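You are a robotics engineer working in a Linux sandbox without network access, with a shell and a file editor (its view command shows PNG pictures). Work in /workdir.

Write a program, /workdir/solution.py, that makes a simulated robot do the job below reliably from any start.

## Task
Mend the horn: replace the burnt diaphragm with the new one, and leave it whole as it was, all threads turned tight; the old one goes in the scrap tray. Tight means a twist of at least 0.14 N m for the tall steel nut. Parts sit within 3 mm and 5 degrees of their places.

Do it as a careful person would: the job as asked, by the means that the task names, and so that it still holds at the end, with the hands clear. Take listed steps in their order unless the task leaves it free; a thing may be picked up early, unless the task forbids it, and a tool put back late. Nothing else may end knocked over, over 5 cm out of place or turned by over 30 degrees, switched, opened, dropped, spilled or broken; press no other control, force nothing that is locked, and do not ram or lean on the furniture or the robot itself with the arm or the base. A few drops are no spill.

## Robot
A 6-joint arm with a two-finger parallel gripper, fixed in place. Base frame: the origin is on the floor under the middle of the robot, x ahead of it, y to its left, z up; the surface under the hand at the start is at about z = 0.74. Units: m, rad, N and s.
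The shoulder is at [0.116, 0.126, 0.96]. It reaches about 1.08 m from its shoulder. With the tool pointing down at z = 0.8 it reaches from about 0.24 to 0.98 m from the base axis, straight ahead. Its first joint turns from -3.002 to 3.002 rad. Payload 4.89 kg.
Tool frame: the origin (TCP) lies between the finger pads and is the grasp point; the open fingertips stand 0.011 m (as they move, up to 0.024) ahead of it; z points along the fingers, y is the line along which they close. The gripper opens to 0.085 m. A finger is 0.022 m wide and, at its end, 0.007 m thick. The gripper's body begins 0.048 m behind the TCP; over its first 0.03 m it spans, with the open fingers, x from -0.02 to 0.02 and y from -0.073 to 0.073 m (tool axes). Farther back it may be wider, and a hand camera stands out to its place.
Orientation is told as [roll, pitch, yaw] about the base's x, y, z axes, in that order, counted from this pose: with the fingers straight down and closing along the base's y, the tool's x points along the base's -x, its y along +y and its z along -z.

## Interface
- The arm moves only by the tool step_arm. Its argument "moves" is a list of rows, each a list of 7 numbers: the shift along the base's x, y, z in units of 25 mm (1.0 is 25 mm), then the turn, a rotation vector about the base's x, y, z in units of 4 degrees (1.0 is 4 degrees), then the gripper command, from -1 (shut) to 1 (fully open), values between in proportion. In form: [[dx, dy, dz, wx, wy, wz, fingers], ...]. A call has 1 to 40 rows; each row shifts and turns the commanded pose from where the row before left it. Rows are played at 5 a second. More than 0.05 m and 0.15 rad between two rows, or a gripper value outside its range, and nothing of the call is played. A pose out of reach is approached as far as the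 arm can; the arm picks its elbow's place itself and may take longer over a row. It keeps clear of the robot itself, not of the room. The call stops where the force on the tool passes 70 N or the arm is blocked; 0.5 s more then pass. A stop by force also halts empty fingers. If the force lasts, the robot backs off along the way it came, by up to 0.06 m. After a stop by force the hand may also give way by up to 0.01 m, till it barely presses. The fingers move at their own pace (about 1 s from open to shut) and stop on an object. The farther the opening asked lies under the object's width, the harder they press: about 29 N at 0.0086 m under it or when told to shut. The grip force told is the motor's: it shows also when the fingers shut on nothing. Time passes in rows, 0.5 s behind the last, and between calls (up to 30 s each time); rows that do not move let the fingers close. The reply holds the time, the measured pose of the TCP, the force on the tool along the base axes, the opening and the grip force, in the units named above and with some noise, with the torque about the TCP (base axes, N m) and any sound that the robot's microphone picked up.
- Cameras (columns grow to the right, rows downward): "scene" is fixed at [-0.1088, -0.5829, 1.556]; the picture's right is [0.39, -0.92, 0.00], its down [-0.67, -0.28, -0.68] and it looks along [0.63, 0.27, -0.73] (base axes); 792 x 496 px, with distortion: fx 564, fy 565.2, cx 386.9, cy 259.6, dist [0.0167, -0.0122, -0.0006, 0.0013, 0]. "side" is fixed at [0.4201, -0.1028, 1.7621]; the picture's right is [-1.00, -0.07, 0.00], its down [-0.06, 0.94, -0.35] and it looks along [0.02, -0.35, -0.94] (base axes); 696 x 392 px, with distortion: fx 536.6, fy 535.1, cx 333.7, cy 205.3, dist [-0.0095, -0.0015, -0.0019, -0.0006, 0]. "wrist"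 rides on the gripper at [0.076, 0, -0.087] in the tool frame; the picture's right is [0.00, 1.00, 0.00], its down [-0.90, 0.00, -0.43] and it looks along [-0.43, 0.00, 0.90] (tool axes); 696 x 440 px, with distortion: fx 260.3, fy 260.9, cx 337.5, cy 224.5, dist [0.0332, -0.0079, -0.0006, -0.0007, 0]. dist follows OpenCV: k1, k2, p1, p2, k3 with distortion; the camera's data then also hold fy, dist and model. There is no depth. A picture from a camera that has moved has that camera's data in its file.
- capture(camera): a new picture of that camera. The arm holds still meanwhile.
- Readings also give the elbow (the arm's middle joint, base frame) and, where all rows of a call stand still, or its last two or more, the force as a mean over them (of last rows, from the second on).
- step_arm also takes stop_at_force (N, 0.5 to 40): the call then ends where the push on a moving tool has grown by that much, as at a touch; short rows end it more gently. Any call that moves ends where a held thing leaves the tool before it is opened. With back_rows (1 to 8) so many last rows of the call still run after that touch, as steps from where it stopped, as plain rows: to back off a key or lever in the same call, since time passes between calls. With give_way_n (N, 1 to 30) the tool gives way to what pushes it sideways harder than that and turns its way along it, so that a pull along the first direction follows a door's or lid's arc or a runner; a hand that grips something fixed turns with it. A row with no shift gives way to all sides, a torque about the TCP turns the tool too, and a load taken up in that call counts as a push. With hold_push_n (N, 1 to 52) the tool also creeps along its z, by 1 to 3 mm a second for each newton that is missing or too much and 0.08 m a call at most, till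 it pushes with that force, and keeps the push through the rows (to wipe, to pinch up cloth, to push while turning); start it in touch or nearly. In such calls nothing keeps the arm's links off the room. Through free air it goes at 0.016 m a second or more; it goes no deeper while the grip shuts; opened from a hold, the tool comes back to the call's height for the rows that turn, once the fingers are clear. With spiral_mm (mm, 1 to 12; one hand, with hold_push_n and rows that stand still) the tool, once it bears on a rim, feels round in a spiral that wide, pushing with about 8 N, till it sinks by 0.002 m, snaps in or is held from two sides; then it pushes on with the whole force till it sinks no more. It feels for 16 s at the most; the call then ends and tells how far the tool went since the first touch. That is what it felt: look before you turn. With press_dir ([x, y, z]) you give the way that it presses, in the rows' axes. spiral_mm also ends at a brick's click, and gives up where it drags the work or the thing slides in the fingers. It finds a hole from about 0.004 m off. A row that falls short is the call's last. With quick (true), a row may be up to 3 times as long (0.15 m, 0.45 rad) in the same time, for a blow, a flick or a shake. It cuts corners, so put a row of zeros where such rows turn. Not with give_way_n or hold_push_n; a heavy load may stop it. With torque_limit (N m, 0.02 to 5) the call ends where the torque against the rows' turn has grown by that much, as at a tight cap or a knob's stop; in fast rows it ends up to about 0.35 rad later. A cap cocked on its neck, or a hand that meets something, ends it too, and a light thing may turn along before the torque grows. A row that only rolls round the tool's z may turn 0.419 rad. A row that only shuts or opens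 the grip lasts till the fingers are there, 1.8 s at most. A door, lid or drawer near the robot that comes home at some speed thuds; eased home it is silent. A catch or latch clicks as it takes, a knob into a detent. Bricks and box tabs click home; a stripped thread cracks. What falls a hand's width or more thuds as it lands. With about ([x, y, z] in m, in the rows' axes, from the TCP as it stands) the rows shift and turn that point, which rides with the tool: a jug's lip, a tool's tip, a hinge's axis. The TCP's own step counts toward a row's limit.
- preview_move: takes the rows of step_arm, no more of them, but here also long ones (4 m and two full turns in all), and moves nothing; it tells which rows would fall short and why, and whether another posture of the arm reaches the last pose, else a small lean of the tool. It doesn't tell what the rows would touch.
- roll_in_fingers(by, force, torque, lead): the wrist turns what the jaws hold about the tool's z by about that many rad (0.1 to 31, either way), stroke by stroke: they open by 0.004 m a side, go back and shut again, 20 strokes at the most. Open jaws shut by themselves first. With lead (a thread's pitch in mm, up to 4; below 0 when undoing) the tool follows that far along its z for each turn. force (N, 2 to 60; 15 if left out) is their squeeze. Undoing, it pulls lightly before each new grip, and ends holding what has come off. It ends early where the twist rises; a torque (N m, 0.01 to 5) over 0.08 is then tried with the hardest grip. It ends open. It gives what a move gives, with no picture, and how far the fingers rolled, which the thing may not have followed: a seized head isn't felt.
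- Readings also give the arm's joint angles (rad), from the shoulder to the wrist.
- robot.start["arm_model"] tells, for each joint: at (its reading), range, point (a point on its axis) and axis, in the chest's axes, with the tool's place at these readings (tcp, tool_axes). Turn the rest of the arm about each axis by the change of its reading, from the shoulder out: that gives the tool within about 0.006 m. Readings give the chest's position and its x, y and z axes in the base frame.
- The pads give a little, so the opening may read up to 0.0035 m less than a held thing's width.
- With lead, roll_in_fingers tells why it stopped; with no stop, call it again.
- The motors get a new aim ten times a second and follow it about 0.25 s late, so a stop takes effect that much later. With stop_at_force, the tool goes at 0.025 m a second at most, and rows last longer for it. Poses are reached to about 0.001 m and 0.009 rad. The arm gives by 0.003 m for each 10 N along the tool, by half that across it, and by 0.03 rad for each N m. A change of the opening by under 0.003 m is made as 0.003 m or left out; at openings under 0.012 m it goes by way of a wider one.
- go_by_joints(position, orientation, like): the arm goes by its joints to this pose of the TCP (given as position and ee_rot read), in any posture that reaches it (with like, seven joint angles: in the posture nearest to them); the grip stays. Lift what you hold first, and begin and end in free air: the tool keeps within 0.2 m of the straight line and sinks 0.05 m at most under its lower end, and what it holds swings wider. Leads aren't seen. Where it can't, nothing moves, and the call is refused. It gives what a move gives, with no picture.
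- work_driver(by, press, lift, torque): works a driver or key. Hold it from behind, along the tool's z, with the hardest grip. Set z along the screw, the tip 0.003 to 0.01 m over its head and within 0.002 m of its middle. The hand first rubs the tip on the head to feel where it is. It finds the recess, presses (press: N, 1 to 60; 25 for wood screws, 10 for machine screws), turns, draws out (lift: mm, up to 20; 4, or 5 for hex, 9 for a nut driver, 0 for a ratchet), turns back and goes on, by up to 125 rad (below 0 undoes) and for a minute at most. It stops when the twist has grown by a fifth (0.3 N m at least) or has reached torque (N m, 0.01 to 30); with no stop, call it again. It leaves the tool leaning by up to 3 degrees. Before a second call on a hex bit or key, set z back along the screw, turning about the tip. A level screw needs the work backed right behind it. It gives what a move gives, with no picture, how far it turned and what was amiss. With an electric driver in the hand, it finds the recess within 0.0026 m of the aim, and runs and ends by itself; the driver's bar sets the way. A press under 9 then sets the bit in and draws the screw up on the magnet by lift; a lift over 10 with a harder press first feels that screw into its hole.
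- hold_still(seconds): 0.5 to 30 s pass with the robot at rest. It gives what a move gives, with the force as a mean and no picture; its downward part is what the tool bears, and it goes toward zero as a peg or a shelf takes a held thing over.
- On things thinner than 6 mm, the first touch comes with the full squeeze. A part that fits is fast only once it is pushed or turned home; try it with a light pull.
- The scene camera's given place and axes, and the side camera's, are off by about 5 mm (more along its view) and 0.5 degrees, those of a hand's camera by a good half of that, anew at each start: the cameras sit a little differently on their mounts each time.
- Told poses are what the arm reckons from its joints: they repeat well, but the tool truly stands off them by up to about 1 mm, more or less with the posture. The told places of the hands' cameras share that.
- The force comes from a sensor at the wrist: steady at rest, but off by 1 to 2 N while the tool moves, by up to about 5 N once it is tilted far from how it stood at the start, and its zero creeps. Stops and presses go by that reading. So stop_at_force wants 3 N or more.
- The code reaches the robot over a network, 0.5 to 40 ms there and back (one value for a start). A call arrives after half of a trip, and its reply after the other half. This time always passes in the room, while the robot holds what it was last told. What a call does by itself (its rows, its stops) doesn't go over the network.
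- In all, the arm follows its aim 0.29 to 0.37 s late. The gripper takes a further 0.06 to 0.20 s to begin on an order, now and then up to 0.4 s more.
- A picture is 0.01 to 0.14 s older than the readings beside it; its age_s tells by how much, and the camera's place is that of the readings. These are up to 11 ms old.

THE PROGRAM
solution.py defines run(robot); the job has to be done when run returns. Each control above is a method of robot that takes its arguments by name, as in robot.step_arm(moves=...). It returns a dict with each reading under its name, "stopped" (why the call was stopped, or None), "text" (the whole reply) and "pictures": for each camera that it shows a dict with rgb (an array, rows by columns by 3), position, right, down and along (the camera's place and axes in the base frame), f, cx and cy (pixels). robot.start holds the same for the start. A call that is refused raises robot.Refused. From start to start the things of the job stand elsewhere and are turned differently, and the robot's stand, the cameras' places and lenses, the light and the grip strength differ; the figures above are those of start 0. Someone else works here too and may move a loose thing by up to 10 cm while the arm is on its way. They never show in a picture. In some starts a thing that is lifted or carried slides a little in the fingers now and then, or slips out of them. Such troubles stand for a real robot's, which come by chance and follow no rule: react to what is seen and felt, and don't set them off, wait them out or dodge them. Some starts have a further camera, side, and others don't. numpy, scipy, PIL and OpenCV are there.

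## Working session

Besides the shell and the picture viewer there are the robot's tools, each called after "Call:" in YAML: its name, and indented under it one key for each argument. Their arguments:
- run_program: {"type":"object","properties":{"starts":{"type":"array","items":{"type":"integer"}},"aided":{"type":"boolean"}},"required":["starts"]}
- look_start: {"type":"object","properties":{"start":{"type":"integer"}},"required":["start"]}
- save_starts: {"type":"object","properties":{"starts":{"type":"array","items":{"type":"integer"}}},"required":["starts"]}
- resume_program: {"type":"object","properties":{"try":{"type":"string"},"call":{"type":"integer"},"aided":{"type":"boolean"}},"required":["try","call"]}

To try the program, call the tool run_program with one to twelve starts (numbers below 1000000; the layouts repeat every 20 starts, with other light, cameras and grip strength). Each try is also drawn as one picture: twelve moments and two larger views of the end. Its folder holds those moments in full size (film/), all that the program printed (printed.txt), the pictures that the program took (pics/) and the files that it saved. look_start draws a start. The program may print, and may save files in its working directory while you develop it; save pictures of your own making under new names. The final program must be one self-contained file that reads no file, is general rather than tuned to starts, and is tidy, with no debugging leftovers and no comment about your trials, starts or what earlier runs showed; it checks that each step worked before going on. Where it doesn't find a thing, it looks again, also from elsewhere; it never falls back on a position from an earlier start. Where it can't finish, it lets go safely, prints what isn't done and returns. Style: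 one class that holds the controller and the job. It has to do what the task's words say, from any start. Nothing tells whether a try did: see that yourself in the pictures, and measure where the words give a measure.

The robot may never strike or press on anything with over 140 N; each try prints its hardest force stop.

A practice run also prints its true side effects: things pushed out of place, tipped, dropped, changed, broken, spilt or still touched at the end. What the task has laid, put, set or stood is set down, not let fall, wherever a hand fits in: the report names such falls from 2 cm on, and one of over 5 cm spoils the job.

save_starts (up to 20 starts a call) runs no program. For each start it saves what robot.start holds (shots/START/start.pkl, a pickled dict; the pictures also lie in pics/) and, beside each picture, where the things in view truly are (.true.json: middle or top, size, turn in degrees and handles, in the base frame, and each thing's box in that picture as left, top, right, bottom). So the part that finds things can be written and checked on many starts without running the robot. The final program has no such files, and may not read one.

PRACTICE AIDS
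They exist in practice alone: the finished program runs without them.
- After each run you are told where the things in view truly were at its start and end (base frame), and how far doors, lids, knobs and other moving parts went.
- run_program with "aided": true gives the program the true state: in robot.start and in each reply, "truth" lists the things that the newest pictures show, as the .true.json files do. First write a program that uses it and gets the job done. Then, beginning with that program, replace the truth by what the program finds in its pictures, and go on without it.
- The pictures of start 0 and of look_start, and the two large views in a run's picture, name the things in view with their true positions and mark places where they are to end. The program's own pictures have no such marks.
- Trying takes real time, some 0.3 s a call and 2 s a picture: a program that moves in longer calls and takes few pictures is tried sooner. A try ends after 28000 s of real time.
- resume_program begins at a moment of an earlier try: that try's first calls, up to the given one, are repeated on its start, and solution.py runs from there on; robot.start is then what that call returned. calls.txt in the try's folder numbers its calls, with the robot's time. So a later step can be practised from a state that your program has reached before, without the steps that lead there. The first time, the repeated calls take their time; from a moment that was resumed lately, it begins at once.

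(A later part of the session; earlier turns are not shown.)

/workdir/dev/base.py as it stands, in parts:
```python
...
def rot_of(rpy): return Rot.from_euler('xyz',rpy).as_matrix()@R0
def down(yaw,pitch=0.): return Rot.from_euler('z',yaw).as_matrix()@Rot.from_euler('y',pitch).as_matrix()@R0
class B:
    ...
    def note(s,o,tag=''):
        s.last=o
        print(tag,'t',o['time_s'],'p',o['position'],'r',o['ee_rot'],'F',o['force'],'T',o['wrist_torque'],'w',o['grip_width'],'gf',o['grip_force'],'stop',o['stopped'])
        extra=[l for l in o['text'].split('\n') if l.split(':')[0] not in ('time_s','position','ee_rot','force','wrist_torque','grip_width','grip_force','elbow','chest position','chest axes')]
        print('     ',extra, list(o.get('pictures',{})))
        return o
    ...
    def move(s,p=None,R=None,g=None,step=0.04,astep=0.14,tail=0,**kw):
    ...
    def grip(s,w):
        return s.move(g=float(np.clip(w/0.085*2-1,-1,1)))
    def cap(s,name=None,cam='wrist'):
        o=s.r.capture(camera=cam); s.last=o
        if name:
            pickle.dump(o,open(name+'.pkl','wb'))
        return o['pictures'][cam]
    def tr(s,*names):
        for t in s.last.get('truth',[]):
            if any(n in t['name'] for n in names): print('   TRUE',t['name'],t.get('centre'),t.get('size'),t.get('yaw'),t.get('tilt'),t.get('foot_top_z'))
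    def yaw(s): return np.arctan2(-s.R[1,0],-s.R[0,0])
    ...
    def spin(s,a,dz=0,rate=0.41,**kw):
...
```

View /workdir/dev/b.png

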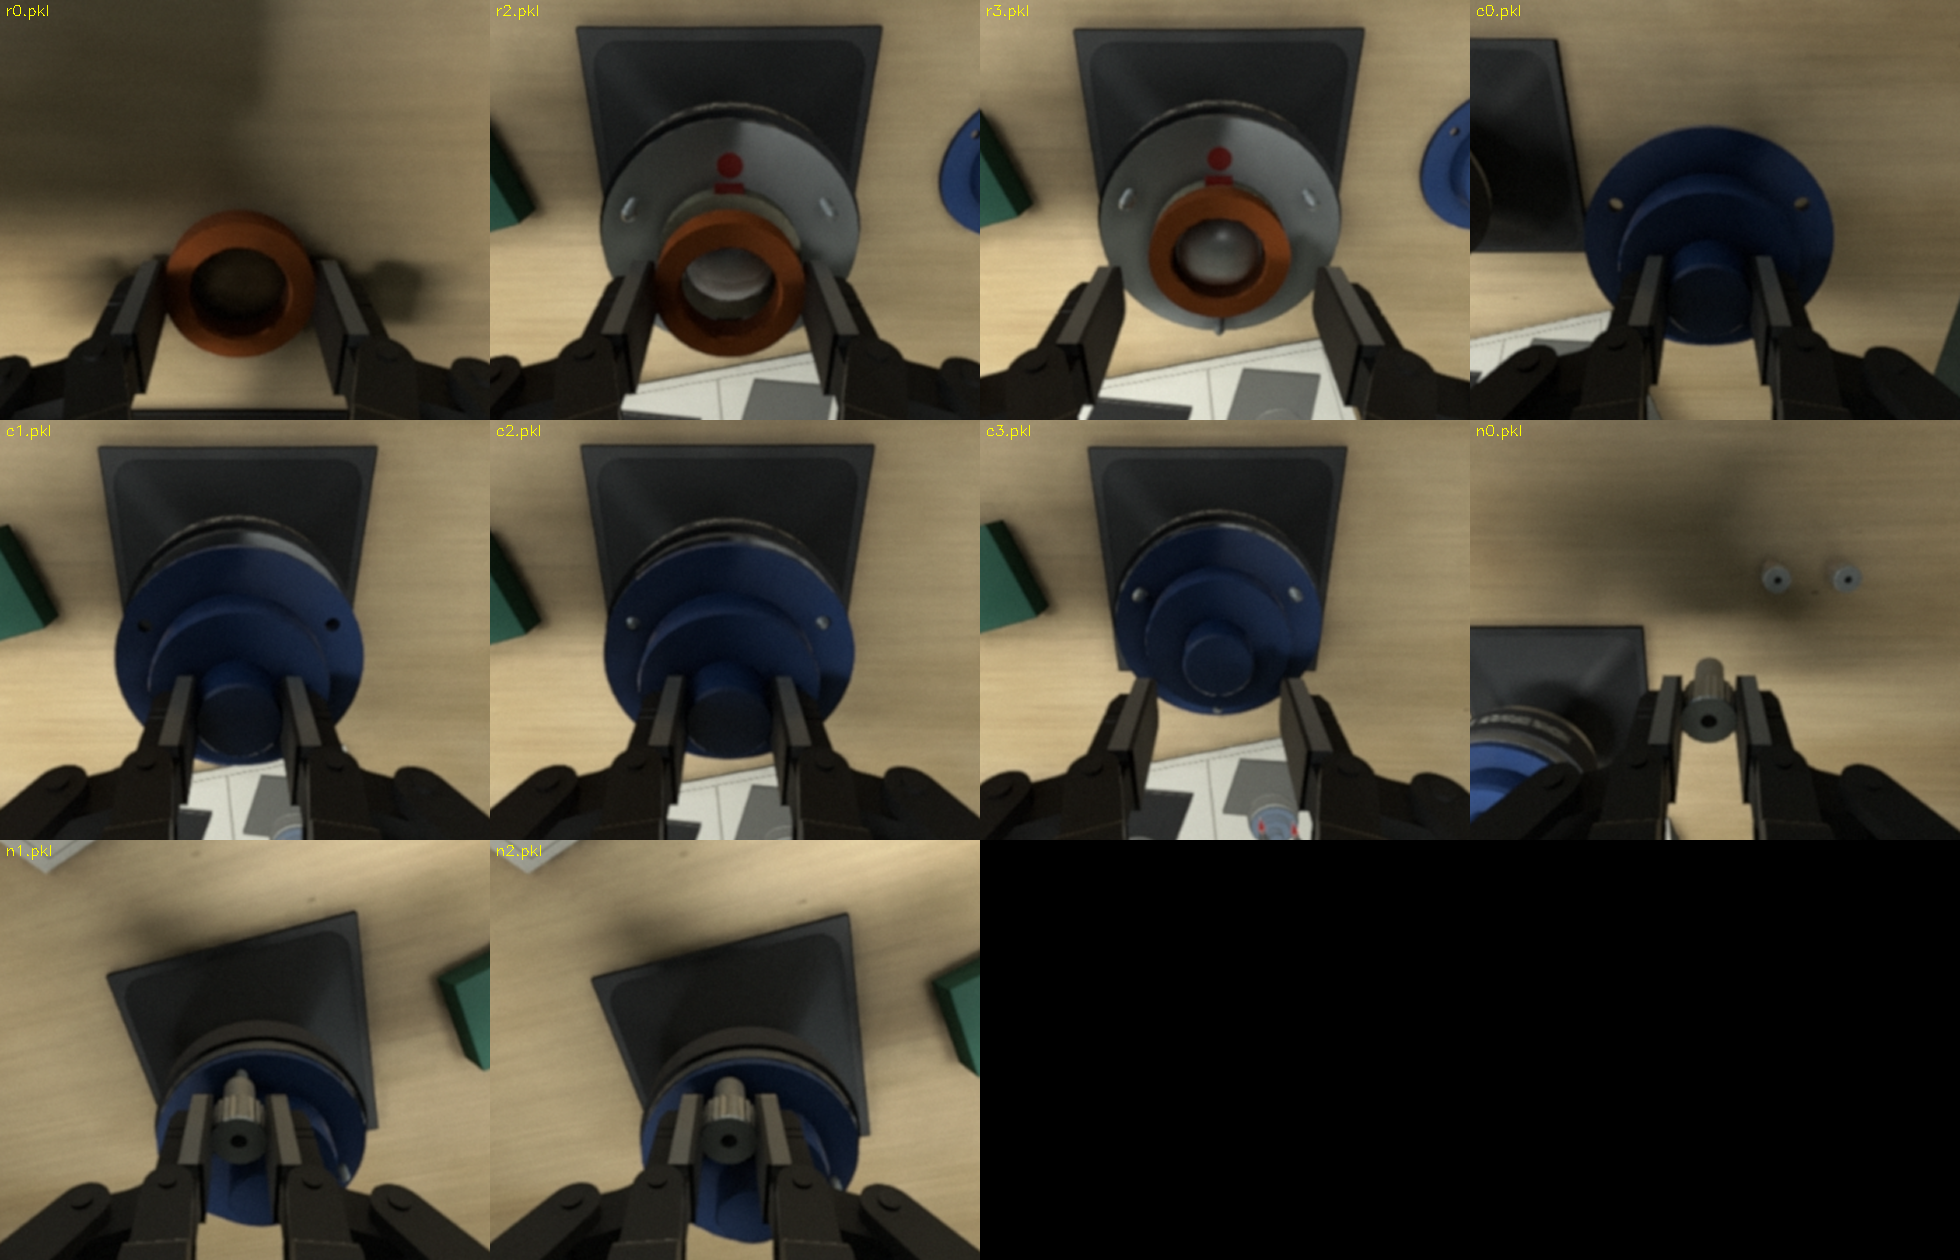

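```bash
cd /workdir; cat dev/base.py > solution.py; cat >> solution.py <<'E'
def run(robot):
    b=B(robot); b.g=-1
    N=np.array([0.626,0.26])
    b.move(b.p-[0,0,0.0007],tail=2)
    for k in range(8):
        print('--- stroke',k)
        o=b.spin(-5.7,dz=-0.0009,torque_limit=0.1); b.note(robot.hold_still(seconds=0.5),'still'); b.cap(); b.tr('steel')
        if o['stopped']: break
        if k<2:
            b.move(b.p+[0,0,0.0015],tail=3); b.move(b.p-[0,0,0.0015])
        b.grip(0.026); b.spin(5.7); b.grip(0); 
    b.grip(0.026); b.spin(1.5); b.move(tail=3); b.grip(0); b.move(tail=3)
    for k in range(14):
        o=b.spin(-0.05); 
        if abs(o['wrist_torque'][2])>0.24: break
    b.note(robot.hold_still(seconds=1),'still'); b.cap(); b.tr('steel','body')
    b.grip(0.026); b.move(tail=3); b.grip(0); b.move(tail=3)
    for k in range(12):
        o=b.spin(0.03); 
    b.cap(); b.tr('steel','body')
    b.grip(0.03); b.move(b.p+[0,0,0.1]); b.spin(-b.yaw())
    log=[]
    b.move([0.584,0.26,1.0],down(0))
    for d,w in [((0,0,-0.002),(0,0,0)),((0,0,0.002),(0,0,0)),((0.0005,0,0),(0,0,0)),((-0.0005,0,0),(0,0,0)),((0,0.0005,0),(0,0,0)),((0,-0.0005,0),(0,0,0)),((0,0,0),(0,0,0.003)),((0,0,0),(0,0,-0.003)),((0,0,0),(0,0,0))]:
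        for k in range(10):
            o=b.move(b.p+d,Rot.from_rotvec(w).as_matrix()@b.R); log.append((b.p.copy(),b.R.copy(),o))
    pickle.dump((robot.start,log),open('log.pkl','wb'))
E
```

```text
(no output)
```

Call:
resume_program:
  try: "008_start9"
  call: 343
  aided: true

```text
start 9: the program ran to its end; ended at 1103 s after 164 calls; force stops 0; side effects: none; picture: runs/009_start9/film.png
truly, at the start (base frame, m): new diaphragm middle [0.589, 0.083, 0.773], turned -49.0 degrees; blue rear cover middle [0.584, 0.26, 0.864], turned -90.0 degrees; tall steel nut middle [0.626, 0.26, 0.866], turned -90.0 degrees; tall steel nut middle [0.563, 0.296, 0.866], turned -90.0 degrees; tall steel nut middle [0.563, 0.224, 0.866], turned -90.0 degrees; scrap tray top [0.469, -0.066, 0.744], turned -107.0 degrees; horn body middle [0.584, 0.26, 0.799], turned -90.0 degrees; green spares carton middle [0.589, 0.083, 0.752], turned -74.0 degrees; scrap tray middle [0.469, -0.066, 0.751], turned -107.0 degrees; horn tweeter leaflet middle [0.879, 0.176, 0.873], turned -76.0 degrees
truly, at the end (base frame, m): new diaphragm middle [0.584, 0.26, 0.851], turned -90.0 degrees; orange damping ring middle [0.583, 0.26, 0.858], turned -90.0 degrees; blue rear cover middle [0.584, 0.26, 0.864], turned -90.0 degrees; tall steel nut middle [0.626, 0.26, 0.868], turned -43.0 degrees; tall steel nut middle [0.45, 0.45, 0.756], turned -91.0 degrees; tall steel nut middle [0.45, 0.5, 0.756], turned 157.0 degrees; burnt diaphragm middle [0.47, -0.066, 0.753], turned -106.0 degrees; scrap tray top [0.469, -0.066, 0.744], turned -107.0 degrees; horn body middle [0.584, 0.26, 0.799], turned -90.0 degrees; green spares carton middle [0.589, 0.083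, 0.752], turned -74.0 degrees; horn tweeter leaflet middle [0.879, 0.176, 0.873], turned -76.0 degrees; scrap tray middle [0.469, -0.066, 0.751], turned -107.0 degrees
1.677, 1.915, 1.566, 0.223]', "joints allow a turn about the tool's z of: [2.793, -3.142]"] []
move t 1096.8 p [0.5838, 0.2596, 0.9999] r [0.005, 0.0, 0.003] F [0.3, -0.4, 0.5] T [0.04, 0.02, 0.01] w 0.0304 gf 0.2 stop None
      ['mean force: [0.29, -0.41, 0.32]', 'joint angles: [0.227, 0.236, 0.0, 1.677, 1.915, 1.566, 0.223]', "joints allow a turn about the tool's z of: [2.793, -3.142]"] []
move t 1097.7 p [0.5838, 0.2596, 0.9999] r [0.005, 0.0, 0.003] F [0.3, -0.5, 0.5] T [0.05, 0.04, 0.02] w 0.0304 gf 0.1 stop None
      ['mean force: [0.3, -0.41, 0.33]', 'joint angles: [0.227, 0.236, 0.0, 1.677, 1.915, 1.566, 0.223]', "joints allow a turn about the tool's z of: [2.793, -3.142]"] []
move t 1098.5 p [0.5838, 0.2596, 0.9999] r [0.005, 0.0, 0.003] F [0.5, -0.6, 0.2] T [0.06, 0.05, 0.01] w 0.0304 gf 0.0 stop None
      ['mean force: [0.3, -0.41, 0.3]', 'joint angles: [0.227, 0.236, 0.0, 1.677, 1.915, 1.566, 0.223]', "joints allow a turn about the tool's z of: [2.793, -3.142]"] []
move t 1099.3 p [0.5838, 0.2596, 0.9999] r [0.005, 0.0, 0.003] F [0.2, -0.5, 0.4] T [0.06, 0.02, 0.02] w 0.0304 gf 0.0 stop None
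      ['mean force: [0.34, -0.44, 0.34]', 'joint angles: [0.227, 0.236, 0.0, 1.677, 1.915, 1.566, 0.223]', "joints allow a turn about the tool's z of: [2.793, -3.142]"] []
move t 1100.2 p [0.5838, 0.2596, 0.9999] r [0.005, 0.0, 0.003] F [0.5, -0.3, 0.4] T [0.03, 0.05, 0.01] w 0.0304 gf 0.0 stop None
      ['mean force: [0.32, -0.41, 0.33]', 'joint angles: [0.227, 0.236, 0.0, 1.677, 1.915, 1.566, 0.223]', "joints allow a turn about the tool's z of: [2.793, -3.142]"] []
move t 1101.0 p [0.5838, 0.2596, 0.9999] r [0.005, 0.0, 0.003] F [0.2, -0.5, 0.3] T [0.06, 0.02, 0.02] w 0.0304 gf 0.1 stop None
      ['mean force: [0.31, -0.39, 0.33]', 'joint angles: [0.227, 0.236, 0.0, 1.677, 1.915, 1.566, 0.223]', "joints allow a turn about the tool's z of: [2.793, -3.142]"] []
move t 1101.8 p [0.5838, 0.2596, 0.9999] r [0.005, 0.0, 0.003] F [0.2, -0.5, 0.4] T [0.05, 0.01, 0.02] w 0.0304 gf 0.2 stop None
      ['mean force: [0.28, -0.42, 0.33]', 'joint angles: [0.227, 0.236, 0.0, 1.677, 1.915, 1.566, 0.223]', "joints allow a turn about the tool's z of: [2.793, -3.142]"] []
move t 1102.7 p [0.5838, 0.2596, 0.9999] r [0.005, 0.0, 0.003] F [0.3, -0.4, 0.4] T [0.04, 0.03, 0.02] w 0.0304 gf 0.1 stop None
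      ['mean force: [0.31, -0.43, 0.34]', 'joint angles: [0.227, 0.236, 0.0, 1.677, 1.915, 1.566, 0.223]', "joints allow a turn about the tool's z of: [2.793, -3.142]"] []
```

```bash
cd /workdir; R=runs/009_start9; grep -v "joint angles" $R/printed.txt | grep -v "0.45, 0" | head -n -90 | cut -c1-170 ; tail -1 $R/calls.txt
```

```text
move t 931.9 p [0.6263, 0.2597, 0.8983] r [-0.009, 0.008, 2.903] F [1.1, -2.6, 1.3] T [0.11, -0.16, 0.02] w 0.0199 gf 35.7 stop None
--- stroke 0
spin t 935.7 p [0.6262, 0.26, 0.8975] r [0.002, 0.009, -2.801] F [1.3, -1.3, 3.2] T [-0.03, 0.02, 0.04] w 0.0199 gf 35.6 stop None
still t 936.7 p [0.6262, 0.26, 0.8975] r [0.002, 0.009, -2.803] F [1.2, -1.5, 3.5] T [-0.01, 0.02, 0.0] w 0.0199 gf 35.4 stop None
   TRUE tall steel nut [0.626, 0.26, 0.871] [0.02, 0.02, 0.033] 110.0 0 [0.854, 0.887]
move t 938.1 p [0.6261, 0.26, 0.8976] r [0.002, 0.009, -2.801] F [2.8, -3.5, -1.1] T [0.03, -0.04, 0.0] w 0.0199 gf 35.9 stop None
move t 939.0 p [0.6261, 0.26, 0.8975] r [0.002, 0.009, -2.798] F [0.7, -1.1, 3.0] T [-0.01, 0.02, 0.0] w 0.0199 gf 35.4 stop None
move t 940.0 p [0.6257, 0.2608, 0.8963] r [0.002, 0.009, -2.798] F [0.1, -1.8, 0.6] T [0.25, 0.0, 0.02] w 0.0256 gf 0.1 stop None
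spin t 943.4 p [0.626, 0.2603, 0.8965] r [-0.002, 0.005, 2.903] F [0.1, -0.7, -1.1] T [0.11, -0.01, 0.01] w 0.026 gf 0.1 stop None
move t 944.9 p [0.626, 0.26, 0.8964] r [-0.007, 0.0, 2.903] F [-0.5, -3.3, -0.6] T [0.06, 0.02, 0.03] w 0.0195 gf 35.7 stop None
--- stroke 1
spin t 948.7 p [0.6261, 0.26, 0.8956] r [0.0, 0.009, -2.799] F [0.3, -1.3, 2.5] T [0.11, 0.03, 0.04] w 0.0191 gf 35.3 stop None
still t 949.7 p [0.6261, 0.26, 0.8956] r [0.0, 0.009, -2.805] F [0.2, -1.6, 2.4] T [0.16, 0.0, 0.04] w 0.0191 gf 36.2 stop None
   TRUE tall steel nut [0.626, 0.26, 0.87] [0.02, 0.02, 0.033] 140.0 0 [0.853, 0.886]
move t 952.0 p [0.6261, 0.26, 0.8957] r [0.0, 0.009, -2.8] F [0.6, -1.1, -3.3] T [0.19, 0.02, 0.02] w 0.0191 gf 35.8 stop None
move t 953.7 p [0.6261, 0.26, 0.8957] r [-0.001, 0.009, -2.8] F [-0.4, -1.2, 1.9] T [0.2, 0.03, 0.04] w 0.0191 gf 35.8 stop None
move t 955.4 p [0.626, 0.2599, 0.8948] r [-0.001, 0.011, -2.8] F [-0.2, -1.0, 0.0] T [0.12, -0.04, 0.02] w 0.0265 gf 0.1 stop None
spin t 958.8 p [0.6258, 0.2604, 0.8949] r [-0.007, 0.002, 2.903] F [0.8, -0.9, -0.6] T [0.12, 0.1, 0.02] w 0.0265 gf 0.1 stop None
move t 960.1 p [0.6257, 0.26, 0.895] r [-0.003, 0.002, 2.902] F [-0.4, -3.3, -0.6] T [0.05, 0.03, 0.01] w 0.0185 gf 35.8 stop None
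--- stroke 2
spin t 964.3 p [0.6255, 0.2599, 0.8943] r [0.004, 0.01, -2.805] F [0.4, -1.1, 2.4] T [-0.1, 0.1, 0.05] w 0.0185 gf 36.2 stop None
still t 965.3 p [0.6255, 0.2599, 0.8943] r [0.004, 0.01, -2.805] F [0.1, -0.9, 2.7] T [-0.09, 0.06, 0.02] w 0.0185 gf 35.9 stop None
   TRUE tall steel nut [0.626, 0.26, 0.869] [0.02, 0.02, 0.033] 176.0 0 [0.853, 0.886]
move t 966.3 p [0.6254, 0.26, 0.8935] r [0.0, 0.009, -2.8] F [0.6, -0.8, -0.8] T [0.11, 0.06, 0.03] w 0.0256 gf 0.1 stop None
spin t 969.8 p [0.6257, 0.2603, 0.8937] r [-0.007, 0.002, 2.903] F [0.0, -1.4, 0.0] T [0.18, -0.01, 0.01] w 0.0256 gf 0.1 stop None
move t 971.0 p [0.6257, 0.2601, 0.8937] r [-0.007, 0.002, 2.901] F [0.1, -2.2, 0.1] T [0.18, 0.0, 0.0] w 0.0195 gf 35.6 stop None
--- stroke 3
spin t 975.6 p [0.6264, 0.2601, 0.8929] r [0.002, 0.014, -2.801] F [3.2, -0.6, 2.0] T [0.08, -0.12, 0.05] w 0.0189 gf 35.5 stop None
still t 976.6 p [0.6264, 0.2601, 0.8929] r [0.002, 0.014, -2.803] F [3.1, -0.6, 1.9] T [0.09, -0.15, 0.04] w 0.0189 gf 35.2 stop None
   TRUE tall steel nut [0.626, 0.26, 0.868] [0.02, 0.02, 0.033] -140.0 0 [0.852, 0.885]
move t 978.1 p [0.6263, 0.2601, 0.8928] r [0.002, 0.014, -2.807] F [-0.2, -1.3, -0.4] T [0.18, -0.04, 0.03] w 0.0256 gf 0.1 stop None
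spin t 981.5 p [0.6261, 0.2606, 0.8921] r [-0.007, 0.004, 2.903] F [0.3, -0.7, -0.4] T [0.11, 0.02, 0.01] w 0.0256 gf 0.1 stop None
move t 982.8 p [0.6261, 0.2602, 0.8921] r [-0.005, 0.002, 2.902] F [-0.1, -2.7, 0.0] T [0.08, 0.01, -0.01] w 0.0195 gf 35.8 stop None
--- stroke 4
spin t 986.5 p [0.6259, 0.26, 0.891] r [0.003, 0.002, -1.498] F [0.3, -2.0, 0.3] T [0.14, 0.07, -0.01] w 0.0195 gf 35.9 stop stopped in row 13: the torque grew by the amo
still t 987.5 p [0.6259, 0.26, 0.891] r [0.005, 0.002, -1.496] F [0.2, -2.1, 0.4] T [0.18, 0.06, 0.0] w 0.0195 gf 36.3 stop None
   TRUE tall steel nut [0.626, 0.26, 0.868] [0.02, 0.02, 0.033] -29.0 0 [0.851, 0.884]
move t 988.5 p [0.6258, 0.26, 0.891] r [0.005, 0.002, -1.496] F [0.4, -1.6, -0.5] T [0.23, 0.04, 0.02] w 0.026 gf 0.1 stop None
spin t 990.0 p [0.6261, 0.2599, 0.891] r [0.009, -0.002, 0.007] F [0.3, -0.9, -0.1] T [0.13, 0.02, 0.02] w 0.026 gf 0.0 stop None
move t 991.4 p [0.6261, 0.2599, 0.891] r [0.009, -0.002, 0.004] F [0.3, -0.9, -0.3] T [0.13, 0.03, 0.02] w 0.026 gf 0.1 stop None
move t 992.6 p [0.6261, 0.2601, 0.891] r [0.007, -0.002, 0.004] F [0.5, 0.3, 0.0] T [0.07, 0.04, -0.01] w 0.0191 gf 35.8 stop None
move t 994.1 p [0.6261, 0.2601, 0.891] r [0.007, -0.002, 0.004] F [0.6, 0.6, -0.1] T [0.05, 0.04, -0.01] w 0.0191 gf 35.7 stop None
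spin t 994.9 p [0.6262, 0.2602, 0.8909] r [0.005, -0.002, -0.044] F [0.5, -0.6, -0.3] T [0.09, 0.06, 0.05] w 0.0189 gf 36.2 stop None
spin t 995.7 p [0.6262, 0.2601, 0.8909] r [0.004, -0.002, -0.093] F [1.0, -0.6, -0.1] T [0.09, 0.13, 0.04] w 0.0189 gf 36.1 stop None
spin t 996.5 p [0.6262, 0.2601, 0.8909] r [0.003, -0.002, -0.145] F [0.5, -0.8, -0.4] T [0.07, 0.06, 0.05] w 0.0189 gf 35.8 stop None
spin t 997.4 p [0.6262, 0.2602, 0.8909] r [0.002, 0.0, -0.192] F [0.4, -1.1, -0.1] T [0.1, 0.04, 0.08] w 0.0189 gf 35.8 stop None
spin t 998.2 p [0.6262, 0.2601, 0.8909] r [0.002, -0.004, -0.239] F [0.9, -0.5, -0.5] T [-0.01, 0.21, 0.09] w 0.0189 gf 35.4 stop None
spin t 999.1 p [0.6262, 0.2601, 0.8909] r [0.001, -0.002, -0.295] F [0.6, -1.6, 0.2] T [0.16, 0.2, 0.1] w 0.0189 gf 35.8 stop None
spin t 1000.0 p [0.6262, 0.2601, 0.8909] r [0.002, -0.005, -0.34] F [1.3, -1.4, -0.5] T [0.11, 0.25, 0.11] w 0.0189 gf 35.9 stop None
spin t 1001.0 p [0.6262, 0.2601, 0.8909] r [0.002, -0.002, -0.396] F [0.9, -0.9, -0.2] T [0.07, 0.23, 0.0] w 0.0189 gf 36.1 stop None
spin t 1001.8 p [0.6262, 0.2601, 0.8909] r [0.002, -0.004, -0.438] F [0.9, -0.4, 0.2] T [-0.03, 0.21, 0.11] w 0.0189 gf 35.8 stop None
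spin t 1002.7 p [0.6262, 0.26, 0.8909] r [0.002, -0.002, -0.492] F [1.0, 0.2, 0.2] T [-0.07, 0.17, 0.1] w 0.0189 gf 35.8 stop None
spin t 1003.5 p [0.6262, 0.26, 0.8909] r [0.001, -0.003, -0.543] F [0.7, -0.6, 0.0] T [0.01, 0.2, 0.1] w 0.0189 gf 36.0 stop None
spin t 1004.3 p [0.6262, 0.26, 0.8909] r [0.002, -0.002, -0.592] F [0.3, -0.8, 0.3] T [0.01, 0.15, 0.09] w 0.0189 gf 35.5 stop None
spin t 1005.2 p [0.6262, 0.26, 0.8908] r [0.003, -0.002, -0.644] F [0.8, -0.4, -0.6] T [-0.01, 0.24, 0.09] w 0.0189 gf 35.5 stop None
spin t 1006.0 p [0.6261, 0.26, 0.8908] r [0.004, -0.004, -0.69] F [1.6, -0.9, -0.3] T [0.06, 0.37, 0.1] w 0.0189 gf 36.3 stop None
still t 1007.5 p [0.6261, 0.26, 0.8908] r [0.004, -0.004, -0.69] F [1.5, -0.6, -0.3] T [0.05, 0.35, 0.08] w 0.0189 gf 36.0 stop None
   TRUE tall steel nut [0.626, 0.26, 0.868] [0.02, 0.02, 0.033] -65.0 0 [0.851, 0.884]
   TRUE horn body [0.584, 0.26, 0.799] [0.17, 0.17, 0.118] -90.0 0 [0.74, 0.858]
move t 1009.2 p [0.6261, 0.26, 0.8909] r [0.004, -0.003, -0.698] F [0.9, -0.8, -0.6] T [0.12, 0.13, 0.02] w 0.0265 gf 0.0 stop None
move t 1010.6 p [0.6261, 0.26, 0.8908] r [0.004, -0.003, -0.698] F [1.1, -0.8, -0.5] T [0.11, 0.15, 0.02] w 0.0265 gf 0.1 stop None
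move t 1012.0 p [0.6261, 0.26, 0.8911] r [0.004, -0.003, -0.698] F [0.8, -1.0, 0.4] T [0.14, 0.11, 0.04] w 0.0185 gf 36.2 stop None
move t 1013.5 p [0.6261, 0.26, 0.8911] r [0.004, -0.003, -0.698] F [1.1, -1.1, 0.5] T [0.17, 0.17, 0.03] w 0.0185 gf 35.2 stop None
spin t 1014.3 p [0.6261, 0.26, 0.8911] r [0.003, -0.004, -0.67] F [0.7, -0.6, -0.3] T [0.08, 0.07, 0.0] w 0.0185 gf 35.7 stop None
spin t 1015.1 p [0.6262, 0.26, 0.8911] r [0.004, -0.002, -0.633] F [0.7, -1.0, 0.5] T [0.17, 0.07, 0.0] w 0.0185 gf 35.9 stop None
spin t 1016.0 p [0.6262, 0.26, 0.8911] r [0.004, -0.002, -0.607] F [0.5, -0.7, 0.2] T [0.09, 0.06, -0.01] w 0.0185 gf 35.9 stop None
spin t 1016.8 p [0.6262, 0.26, 0.8911] r [0.003, -0.002, -0.578] F [0.1, -0.8, 0.3] T [0.08, 0.0, 0.0] w 0.0185 gf 36.2 stop None
spin t 1017.6 p [0.6262, 0.26, 0.8911] r [0.004, -0.002, -0.548] F [-0.1, -0.6, 0.3] T [0.09, -0.02, 0.0] w 0.0185 gf 35.8 stop None
spin t 1018.5 p [0.6262, 0.26, 0.8911] r [0.005, -0.002, -0.52] F [0.4, 0.3, 0.2] T [-0.13, 0.19, -0.01] w 0.0185 gf 35.7 stop None
spin t 1019.3 p [0.6262, 0.26, 0.8911] r [0.003, -0.002, -0.485] F [0.4, -0.8, -0.1] T [0.13, 0.03, -0.01] w 0.0185 gf 35.9 stop None
spin t 1020.1 p [0.6263, 0.26, 0.8911] r [0.005, 0.0, -0.459] F [-0.2, -0.6, 0.0] T [0.09, -0.06, -0.01] w 0.0185 gf 36.1 stop None
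spin t 1021.0 p [0.6263, 0.26, 0.8911] r [0.005, 0.0, -0.424] F [0.9, -0.6, -0.5] T [0.1, 0.11, 0.0] w 0.0185 gf 35.3 stop None
spin t 1021.8 p [0.6263, 0.26, 0.8912] r [0.005, 0.0, -0.398] F [0.5, -1.4, -1.0] T [0.2, 0.05, -0.01] w 0.0185 gf 36.4 stop None
spin t 1022.6 p [0.6263, 0.26, 0.8912] r [0.005, 0.0, -0.368] F [0.3, -0.2, -0.3] T [0.02, 0.02, 0.0] w 0.0185 gf 36.2 stop None
spin t 1023.5 p [0.6264, 0.26, 0.8912] r [0.006, 0.0, -0.333] F [0.3, -0.4, 0.5] T [0.04, 0.01, -0.01] w 0.0185 gf 36.0 stop None
   TRUE tall steel nut [0.626, 0.26, 0.868] [0.02, 0.02, 0.033] -43.0 0 [0.851, 0.884]
   TRUE horn body [0.584, 0.26, 0.799] [0.17, 0.17, 0.118] -90.0 0 [0.74, 0.858]
move t 1024.7 p [0.6264, 0.26, 0.8912] r [0.006, 0.0, -0.333] F [0.0, -0.6, 0.1] T [0.07, 0.0, 0.02] w 0.0304 gf 0.0 stop None
move t 1025.9 p [0.6259, 0.2597, 0.9908] r [0.006, 0.0, -0.333] F [0.6, -0.8, -0.7] T [0.11, 0.07, 0.0] w 0.0304 gf 0.1 stop None
spin t 1026.8 p [0.626, 0.2597, 0.9911] r [0.005, 0.0, 0.005] F [-0.1, -0.5, -1.0] T [0.08, -0.03, 0.0] w 0.0304 gf 0.1 stop None
move t 1027.8 p [0.5838, 0.26, 1.0002] r [0.005, -0.002, 0.002] F [0.4, -1.5, -0.2] T [0.22, 0.05, 0.01] w 0.0304 gf 0.0 stop None
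507 1102.7 s step_arm
```

```bash
cd /workdir; cat > dev/an.py <<'E'
import pickle,numpy as np,sys
sys.path.insert(0,'dev')
from base import *
st,log=pickle.load(open('runs/009_start9/log.pkl','rb'))
am=pickle.load(open('shots/9/start.pkl','rb'))['arm_model']
idx=[0,1,3,4,5,6]
def fk(q):
    R=np.eye(3); t=np.zeros(3); ax=[];pt=[]
    for i in idx:
        a=np.array(am['axis'][i]); p=np.array(am['point'][i])
        ax.append(R@a); pt.append(R@p+t)
        Q=Rot.from_rotvec(a*(q[i]-am['at'][i])).as_matrix()
        t=t+R@(p-Q@p); R=R@Q
    tcp=R@np.array(am['tcp'])+t
    J=np.array([np.r_[np.cross(a,tcp-p),a] for a,p in zip(ax,pt)]).T
    return tcp,J
np.set_printoptions(linewidth=200,suppress=True,precision=1)
p0,R00=log[0][:2]
for p,R,o in log[:82]:
    q=o['joint angles']; tcp,J=fk(q)
    e=np.r_[np.array(o['position'])-p,Rot.from_matrix(rot_of(o['ee_rot'])@R.T).as_rotvec()]
    c=np.r_[p-p0,Rot.from_matrix(R@R00.T).as_rotvec()]
    print('cmdq',np.linalg.solve(J,c)*1000,'\terrq',np.linalg.solve(J,e)*1000,'\terr',e*1000)
E
python3 dev/an.py
```

```text
cmdq [ 0.  0. -0. -0. -0.  0.] 	errq [-2.1 -1.2  1.6  1.5 -4.9 -5.1] 	err [0.  0.  0.1 5.  0.  3. ]
cmdq [0.  1.6 3.4 5.  0.  0. ] 	errq [-2.  -1.6  1.5  1.  -4.9 -5. ] 	err [-0.1  0.   0.3  5.   0.   3. ]
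cmdq [-0.   3.3  6.7 10.  -0.  -0. ] 	errq [-1.9 -1.2  1.9  1.7 -4.9 -4.9] 	err [-0.1  0.1  0.   5.   0.   3. ]
cmdq [-0.   5.   9.9 15.   0.  -0. ] 	errq [-2.  -1.3  2.   1.8 -4.9 -5. ] 	err [-0.1  0.   0.   5.   0.   3. ]
cmdq [ 0.   6.8 13.2 20.   0.   0. ] 	errq [-1.7 -0.9  2.1  2.2 -4.9 -4.7] 	err [-0.1  0.2 -0.2  5.   0.   3. ]
cmdq [-0.   8.6 16.3 24.9  0.  -0. ] 	errq [-2.1 -0.8  2.2  2.5 -4.9 -5.1] 	err [ 0.   0.  -0.3  5.   0.   3. ]
cmdq [ 0.  10.5 19.4 29.9 -0.   0. ] 	errq [-1.7 -1.   1.9  2.  -4.9 -4.7] 	err [-0.1  0.2 -0.1  5.   0.   3. ]
cmdq [-0.  12.4 22.5 34.9 -0.  -0. ] 	errq [-1.7 -0.6  2.   2.4 -4.9 -4.7] 	err [ 0.   0.2 -0.3  5.   0.   3. ]
cmdq [-0.  14.3 25.6 39.9 -0.  -0. ] 	errq [-1.7 -0.8  2.2  2.5 -4.9 -4.7] 	err [-0.1  0.2 -0.3  5.   0.   3. ]
cmdq [-0.  16.3 28.6 44.9 -0.  -0. ] 	errq [-1.8 -1.6  2.4  1.9 -4.9 -4.8] 	err [-0.3  0.1  0.   5.   0.   3. ]
cmdq [ 0.  14.3 25.6 39.9  0.  -0. ] 	errq [-1.7 -0.8  1.6  1.9 -4.9 -4.7] 	err [ 0.   0.2 -0.1  5.   0.   3. ]
cmdq [-0.  12.4 22.5 34.9  0.  -0. ] 	errq [-1.5 -1.3  1.7  1.5 -4.9 -4.5] 	err [-0.2  0.3  0.1  5.   0.   3. ]
cmdq [ 0.  10.5 19.4 29.9  0.   0. ] 	errq [-1.4 -0.7  1.2  1.6 -4.9 -4.4] 	err [0.  0.4 0.  5.  0.  3. ]
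cmdq [ 0.   8.6 16.3 24.9  0.   0. ] 	errq [-1.7 -0.9  1.5  1.7 -4.9 -4.7] 	err [0.  0.2 0.  5.  0.  3. ]
cmdq [-0.   6.8 13.2 20.   0.  -0. ] 	errq [-1.4 -1.   1.3  1.4 -4.9 -4.3] 	err [-0.1  0.4  0.1  5.   0.   3. ]
cmdq [-0.   5.   9.9 15.  -0.   0. ] 	errq [-1.2 -0.9  0.6  0.8 -4.9 -4.2] 	err [0.  0.5 0.3 5.  0.  3. ]
cmdq [ 0.   3.3  6.7 10.  -0.   0. ] 	errq [-1.4 -1.2  1.   0.9 -4.9 -4.3] 	err [-0.1  0.4  0.3  5.   0.   3. ]
cmdq [-0.   1.6  3.4  5.  -0.  -0. ] 	errq [-1.5 -1.5  1.4  1.  -4.9 -4.5] 	err [-0.2  0.3  0.3  5.   0.   3. ]
cmdq [ 0.  0. -0. -0. -0.  0.] 	errq [-1.7 -1.2  1.6  1.5 -4.9 -4.7] 	err [-0.1  0.2  0.1  5.   0.   3. ]
cmdq [-0.  -1.6 -3.4 -5.  -0.  -0. ] 	errq [-1.2 -1.1  0.1  0.1 -4.9 -4.2] 	err [0.  0.5 0.6 5.  0.  3. ]
cmdq [-0.2 -0.6 -4.7 -5.3 -0.  -0.2] 	errq [-1.  -2.   1.7  0.9 -4.9 -4. ] 	err [-0.5  0.5  0.4  5.   0.   3. ]
cmdq [-0.4  0.5 -6.  -5.5 -0.  -0.4] 	errq [-2.3 -1.4  0.8  0.4 -4.9 -5.3] 	err [ 0.1 -0.1  0.5  5.   0.   3. ]
cmdq [-0.6  1.5 -7.3 -5.8 -0.  -0.6] 	errq [-2.1 -2.4  2.1  0.7 -4.9 -5.1] 	err [-0.4 -0.1  0.5  5.   0.   3. ]
cmdq [-0.8  2.5 -8.6 -6.1 -0.  -0.8] 	errq [-1.6 -1.1  0.7  0.6 -4.9 -4.6] 	err [0.  0.3 0.4 5.  0.  3. ]
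cmdq [-1.   3.6 -9.9 -6.4 -0.  -1. ] 	errq [-1.5 -2.3  1.9  0.7 -4.9 -4.5] 	err [-0.5  0.2  0.5  5.   0.   3. ]
cmdq [ -1.2   4.6 -11.3  -6.7  -0.   -1.2] 	errq [-2.6 -0.8  0.3  0.5 -4.9 -5.6] 	err [ 0.4 -0.2  0.4  5.   0.   3. ]
cmdq [ -1.4   5.6 -12.6  -7.   -0.   -1.4] 	errq [-2.4 -1.9  1.4  0.6 -4.9 -5.4] 	err [-0.1 -0.2  0.5  5.   0.   3. ]
cmdq [ -1.6   6.7 -13.9  -7.3  -0.   -1.6] 	errq [-2.  -2.8  2.6  0.8 -4.9 -5. ] 	err [-0.6 -0.1  0.5  5.   0.   3. ]
cmdq [ -1.8   7.7 -15.2  -7.5  -0.   -1.8] 	errq [-1.6 -1.8  1.6  0.8 -4.9 -4.6] 	err [-0.3  0.2  0.4  5.   0.   3. ]
cmdq [ -1.9   8.7 -16.6  -7.8  -0.   -1.9] 	errq [-1.6 -3.1  2.9  0.9 -4.9 -4.6] 	err [-0.8  0.1  0.5  5.   0.   3. ]
cmdq [ -1.8   7.7 -15.2  -7.6  -0.   -1.8] 	errq [-1.6 -1.9  1.4  0.6 -4.9 -4.6] 	err [-0.3  0.2  0.5  5.   0.   3. ]
cmdq [ -1.6   6.7 -13.9  -7.3  -0.   -1.6] 	errq [-1.8 -0.9  0.1  0.3 -4.9 -4.8] 	err [0.2 0.2 0.5 5.  0.  3. ]
cmdq [ -1.4   5.6 -12.6  -7.   -0.   -1.4] 	errq [-2.5 -2.2  1.2  0.1 -4.9 -5.5] 	err [-0.1 -0.3  0.7  5.   0.   3. ]
cmdq [ -1.2   4.6 -11.3  -6.7  -0.   -1.2] 	errq [-2.6 -1.  -0.1  0.  -4.9 -5.6] 	err [ 0.4 -0.2  0.6  5.   0.   3. ]
cmdq [-1.   3.6 -9.9 -6.4 -0.  -1. ] 	errq [-1.1 -2.4  1.8  0.5 -4.9 -4.1] 	err [-0.6  0.4  0.6  5.   0.   3. ]
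cmdq [-0.8  2.5 -8.6 -6.1 -0.  -0.8] 	errq [-1.3 -1.3  0.6  0.4 -4.9 -4.3] 	err [-0.1  0.4  0.5  5.   0.   3. ]
cmdq [-0.6  1.5 -7.3 -5.8 -0.  -0.6] 	errq [-2.  -2.6  2.3  0.8 -4.9 -5. ] 	err [-0.5 -0.1  0.5  5.   0.   3. ]
cmdq [-0.4  0.5 -6.  -5.5 -0.  -0.4] 	errq [-2.2 -1.6  1.   0.5 -4.9 -5.2] 	err [ 0.  -0.1  0.5  5.   0.   3. ]
cmdq [-0.2 -0.5 -4.7 -5.3 -0.  -0.2] 	errq [-2.4 -0.6 -0.3  0.2 -4.9 -5.4] 	err [ 0.5 -0.1  0.5  5.   0.   3. ]
cmdq [-0.  -1.6 -3.4 -5.   0.  -0. ] 	errq [-3.1 -1.8  1.7  1.1 -4.9 -6.1] 	err [ 0.1 -0.6  0.3  5.   0.   3. ]
cmdq [ 0.9 -1.1 -4.1 -5.1  0.   0.9] 	errq [-2.  -2.1  1.8  0.9 -4.9 -5. ] 	err [-0.3  0.   0.4  5.   0.   3. ]
cmdq [ 1.7 -0.6 -4.7 -5.3  0.   1.7] 	errq [-2.8 -2.6  2.5  1.  -4.9 -5.8] 	err [-0.3 -0.5  0.4  5.   0.   3. ]
cmdq [ 2.6 -0.  -5.4 -5.4  0.   2.6] 	errq [-2.  -1.   0.2  0.3 -4.9 -5. ] 	err [0.2 0.1 0.5 5.  0.  3. ]
cmdq [ 3.4  0.5 -6.  -5.5  0.   3.4] 	errq [-3.  -1.8  1.3  0.6 -4.9 -6. ] 	err [ 0.1 -0.5  0.5  5.   0.   3. ]
cmdq [ 4.3  1.  -6.7 -5.7  0.   4.3] 	errq [-1.6 -1.7  1.3  0.8 -4.9 -4.6] 	err [-0.2  0.2  0.4  5.   0.   3. ]
cmdq [ 5.1  1.5 -7.3 -5.8  0.   5.1] 	errq [-2.5 -2.2  2.   0.9 -4.9 -5.5] 	err [-0.2 -0.3  0.4  5.   0.   3. ]
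cmdq [ 6.   2.  -8.  -5.9  0.   6. ] 	errq [-1.2 -2.8  2.8  1.1 -4.9 -4.2] 	err [-0.8  0.3  0.4  5.   0.   3. ]
cmdq [ 6.8  2.5 -8.6 -6.1  0.   6.8] 	errq [-2.1 -3.2  3.6  1.5 -4.9 -5.1] 	err [-0.8 -0.2  0.3  5.   0.   3. ]
cmdq [ 7.7  3.1 -9.3 -6.2  0.   7.7] 	errq [-1.8 -1.4  2.9  2.7 -4.9 -4.8] 	err [-0.3  0.1 -0.3  5.   0.   3. ]
cmdq [  8.5   3.6 -10.   -6.3   0.    8.5] 	errq [-2.5 -1.8  3.5  2.8 -4.9 -5.4] 	err [-0.3 -0.3 -0.3  5.   0.   3. ]
cmdq [ 7.7  3.1 -9.3 -6.2  0.   7.7] 	errq [-1.6 -1.3  2.8  2.6 -4.9 -4.6] 	err [-0.3  0.2 -0.3  5.   0.   3. ]
cmdq [ 6.8  2.5 -8.6 -6.1  0.   6.8] 	errq [-2.4 -1.2  2.4  2.3 -4.9 -5.4] 	err [ 0.  -0.2 -0.2  5.   0.   3. ]
cmdq [ 6.   2.  -8.  -5.9  0.   6. ] 	errq [-1.4 -0.6  1.6  2.2 -4.9 -4.4] 	err [ 0.   0.4 -0.2  5.   0.   3. ]
cmdq [ 5.1  1.5 -7.3 -5.8  0.   5.1] 	errq [-2.4 -2.3  3.8  2.6 -4.9 -5.4] 	err [-0.5 -0.3 -0.2  5.   0.   3. ]
cmdq [ 4.3  1.  -6.6 -5.7  0.   4.3] 	errq [-1.7 -1.7  3.   2.4 -4.9 -4.7] 	err [-0.4  0.1 -0.2  5.   0.   3. ]
cmdq [ 3.4  0.5 -6.  -5.5  0.   3.4] 	errq [-0.8 -1.4  2.6  2.4 -4.9 -3.8] 	err [-0.5  0.6 -0.2  5.   0.   3. ]
cmdq [ 2.6 -0.  -5.3 -5.4  0.   2.6] 	errq [-1.9 -0.7  2.3  2.7 -4.9 -4.9] 	err [ 0.   0.1 -0.4  5.   0.   3. ]
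cmdq [ 1.7 -0.6 -4.7 -5.3  0.   1.7] 	errq [-1.  -0.3  1.5  2.3 -4.9 -4. ] 	err [ 0.   0.6 -0.3  5.   0.   3. ]
cmdq [ 0.9 -1.1 -4.1 -5.1  0.   0.9] 	errq [-1.9  0.1  1.   2.2 -4.9 -4.9] 	err [ 0.4  0.2 -0.3  5.   0.   3. ]
cmdq [-0.  -1.6 -3.4 -5.  -0.   0. ] 	errq [-1.3 -1.8  3.4  2.7 -4.9 -4.3] 	err [-0.6  0.3 -0.3  5.   0.   3. ]
cmdq [-0.  -1.6 -3.4 -5.  -0.  -3. ] 	errq [-1.3 -1.8  3.4  2.7 -4.9 -1.3] 	err [-0.6  0.3 -0.3  5.   0.  -0. ]
cmdq [-0.  -1.6 -3.4 -5.  -0.  -6. ] 	errq [-1.3 -1.8  3.4  2.7 -4.9 -7.3] 	err [-0.6  0.3 -0.3  5.   0.   6. ]
cmdq [-0.  -1.6 -3.4 -5.  -0.  -9. ] 	errq [-1.3 -1.8  3.4  2.7 -4.9 -4.3] 	err [-0.6  0.3 -0.3  5.   0.1  3. ]
cmdq [ -0.   -1.6  -3.4  -5.1  -0.  -12. ] 	errq [-1.3 -1.8  3.4  2.7 -4.9 -1.3] 	err [-0.6  0.3 -0.3  5.   0.1 -0. ]
cmdq [ -0.   -1.6  -3.5  -5.1  -0.  -15. ] 	errq [-1.3 -1.8  3.4  2.6 -4.9 -7.3] 	err [-0.6  0.3 -0.3  5.   0.1  6. ]
cmdq [ -0.   -1.6  -3.5  -5.1  -0.  -18. ] 	errq [-1.3 -1.8  3.4  2.6 -4.9 -4.3] 	err [-0.6  0.3 -0.3  5.   0.1  3. ]
cmdq [ -0.   -1.5  -3.5  -5.1  -0.  -21. ] 	errq [-1.3 -1.8  3.4  2.6 -4.9 -1.3] 	err [-0.6  0.3 -0.3  5.   0.1  0. ]
cmdq [ -0.   -1.5  -3.5  -5.1  -0.  -24. ] 	errq [-1.3 -1.8  3.3  2.5 -4.9 -7.3] 	err [-0.6  0.3 -0.3  5.   0.1  6. ]
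cmdq [ -0.   -1.5  -3.5  -5.2  -0.1 -27. ] 	errq [-1.3 -1.8  3.3  2.5 -4.9 -4.3] 	err [-0.6  0.3 -0.3  5.   0.1  3. ]
cmdq [ -0.   -1.5  -3.5  -5.2  -0.1 -30. ] 	errq [-1.3 -1.8  3.3  2.6 -4.9 -1.3] 	err [-0.6  0.3 -0.3  5.   0.1 -0. ]
cmdq [ -0.   -1.5  -3.5  -5.2  -0.1 -27. ] 	errq [-1.3 -1.8  3.3  2.5 -4.9 -4.3] 	err [-0.6  0.3 -0.3  5.   0.1  3. ]
cmdq [ -0.   -1.5  -3.5  -5.1  -0.  -24. ] 	errq [-1.3 -1.8  3.3  2.5 -4.9 -7.3] 	err [-0.6  0.3 -0.3  5.   0.1  6. ]
cmdq [ -0.   -1.5  -3.5  -5.1  -0.  -21. ] 	errq [ -1.3  -1.8   3.3   2.5  -4.9 -10.3] 	err [-0.6  0.3 -0.3  5.   0.1  9. ]
cmdq [ -0.   -1.6  -3.5  -5.1  -0.  -18. ] 	errq [-1.2 -1.7  3.2  2.6 -4.9 -4.2] 	err [-0.6  0.4 -0.3  5.   0.1  3. ]
cmdq [ -0.   -1.6  -3.5  -5.1  -0.  -15. ] 	errq [-1.2 -1.7  3.2  2.6 -4.9 -7.2] 	err [-0.6  0.4 -0.3  5.   0.1  6. ]
cmdq [ -0.   -1.6  -3.4  -5.1  -0.  -12. ] 	errq [ -1.2  -1.7   3.2   2.6  -4.9 -10.2] 	err [-0.6  0.4 -0.3  5.   0.1  9. ]
cmdq [-0.  -1.6 -3.4 -5.  -0.  -9. ] 	errq [-1.2 -1.8  3.1  2.4 -4.9 -4.1] 	err [-0.6  0.4 -0.2  5.   0.1  3. ]
cmdq [-0.  -1.6 -3.4 -5.  -0.  -6. ] 	errq [-1.2 -1.7  3.3  2.6 -4.9 -7.1] 	err [-0.6  0.4 -0.3  5.   0.   6. ]
cmdq [-0.  -1.6 -3.4 -5.  -0.  -3. ] 	errq [ -1.2  -1.7   3.3   2.6  -4.9 -10.2] 	err [-0.6  0.4 -0.3  5.   0.   9. ]
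cmdq [-0.  -1.6 -3.4 -5.  -0.  -0. ] 	errq [-2.9 -2.   3.1  2.2 -4.9 -5.8] 	err [-0.2 -0.5 -0.1  5.   0.   3. ]
cmdq [-0.  -1.6 -3.4 -5.  -0.  -0. ] 	errq [-2.7 -1.9  2.9  2.2 -4.9 -5.7] 	err [-0.2 -0.4 -0.1  5.   0.   3. ]
cmdq [-0.  -1.6 -3.4 -5.  -0.  -0. ] 	errq [-2.7 -1.9  2.9  2.2 -4.9 -5.7] 	err [-0.2 -0.4 -0.1  5.   0.   3. ]
```

```bash
cd /workdir; cat dev/base.py > solution.py; cat >> solution.py <<'E'
def run(robot):
    b=B(robot); b.note=lambda o,tag='': (setattr(b,'last',o),o)[1]
    T={t['name']:t for t in robot.start['truth']}
    H=np.array(T['blue rear cover']['centre'][:2]+[0.74])
    j1=np.arctan2(H[1],H[0]-0.06)-np.arcsin(0.133/np.hypot(H[1],H[0]-0.06))
    b.move(np.r_[b.p[:2],max(b.p[2],1.05)]); b.move(H+[0,0,0.31],down(j1))
    b.cap('v0'); b.spin(2.1); b.cap('v1'); b.spin(-4.2); b.cap('v2')
    b.move(H+[0,0,0.175]); b.cap('v3'); b.spin(2.1); b.cap('v4'); b.spin(2.1); b.cap('v5'); b.spin(-2.1)
    b.grip(0.012); b.move(H+[0,0,0.16],step=0.002,stop_at_force=3); print(b.last['position'],b.last['grip_width'],b.last['force']); b.cap('touch')
    b.move(H+[0,0,0.2]); b.grip(0.085)
    D=np.array(T['new diaphragm']['centre'][:2]+[0.74]); y=np.radians(T['new diaphragm']['yaw']+90)
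    b.move(D+[0,0,0.2],down(y)); b.cap('d0'); b.move(D+[0,0,0.08]); b.cap('d1'); b.move(D+[0,0,0.2])
    b.cap('sc','scene')
E
```

```text
(no output)
```

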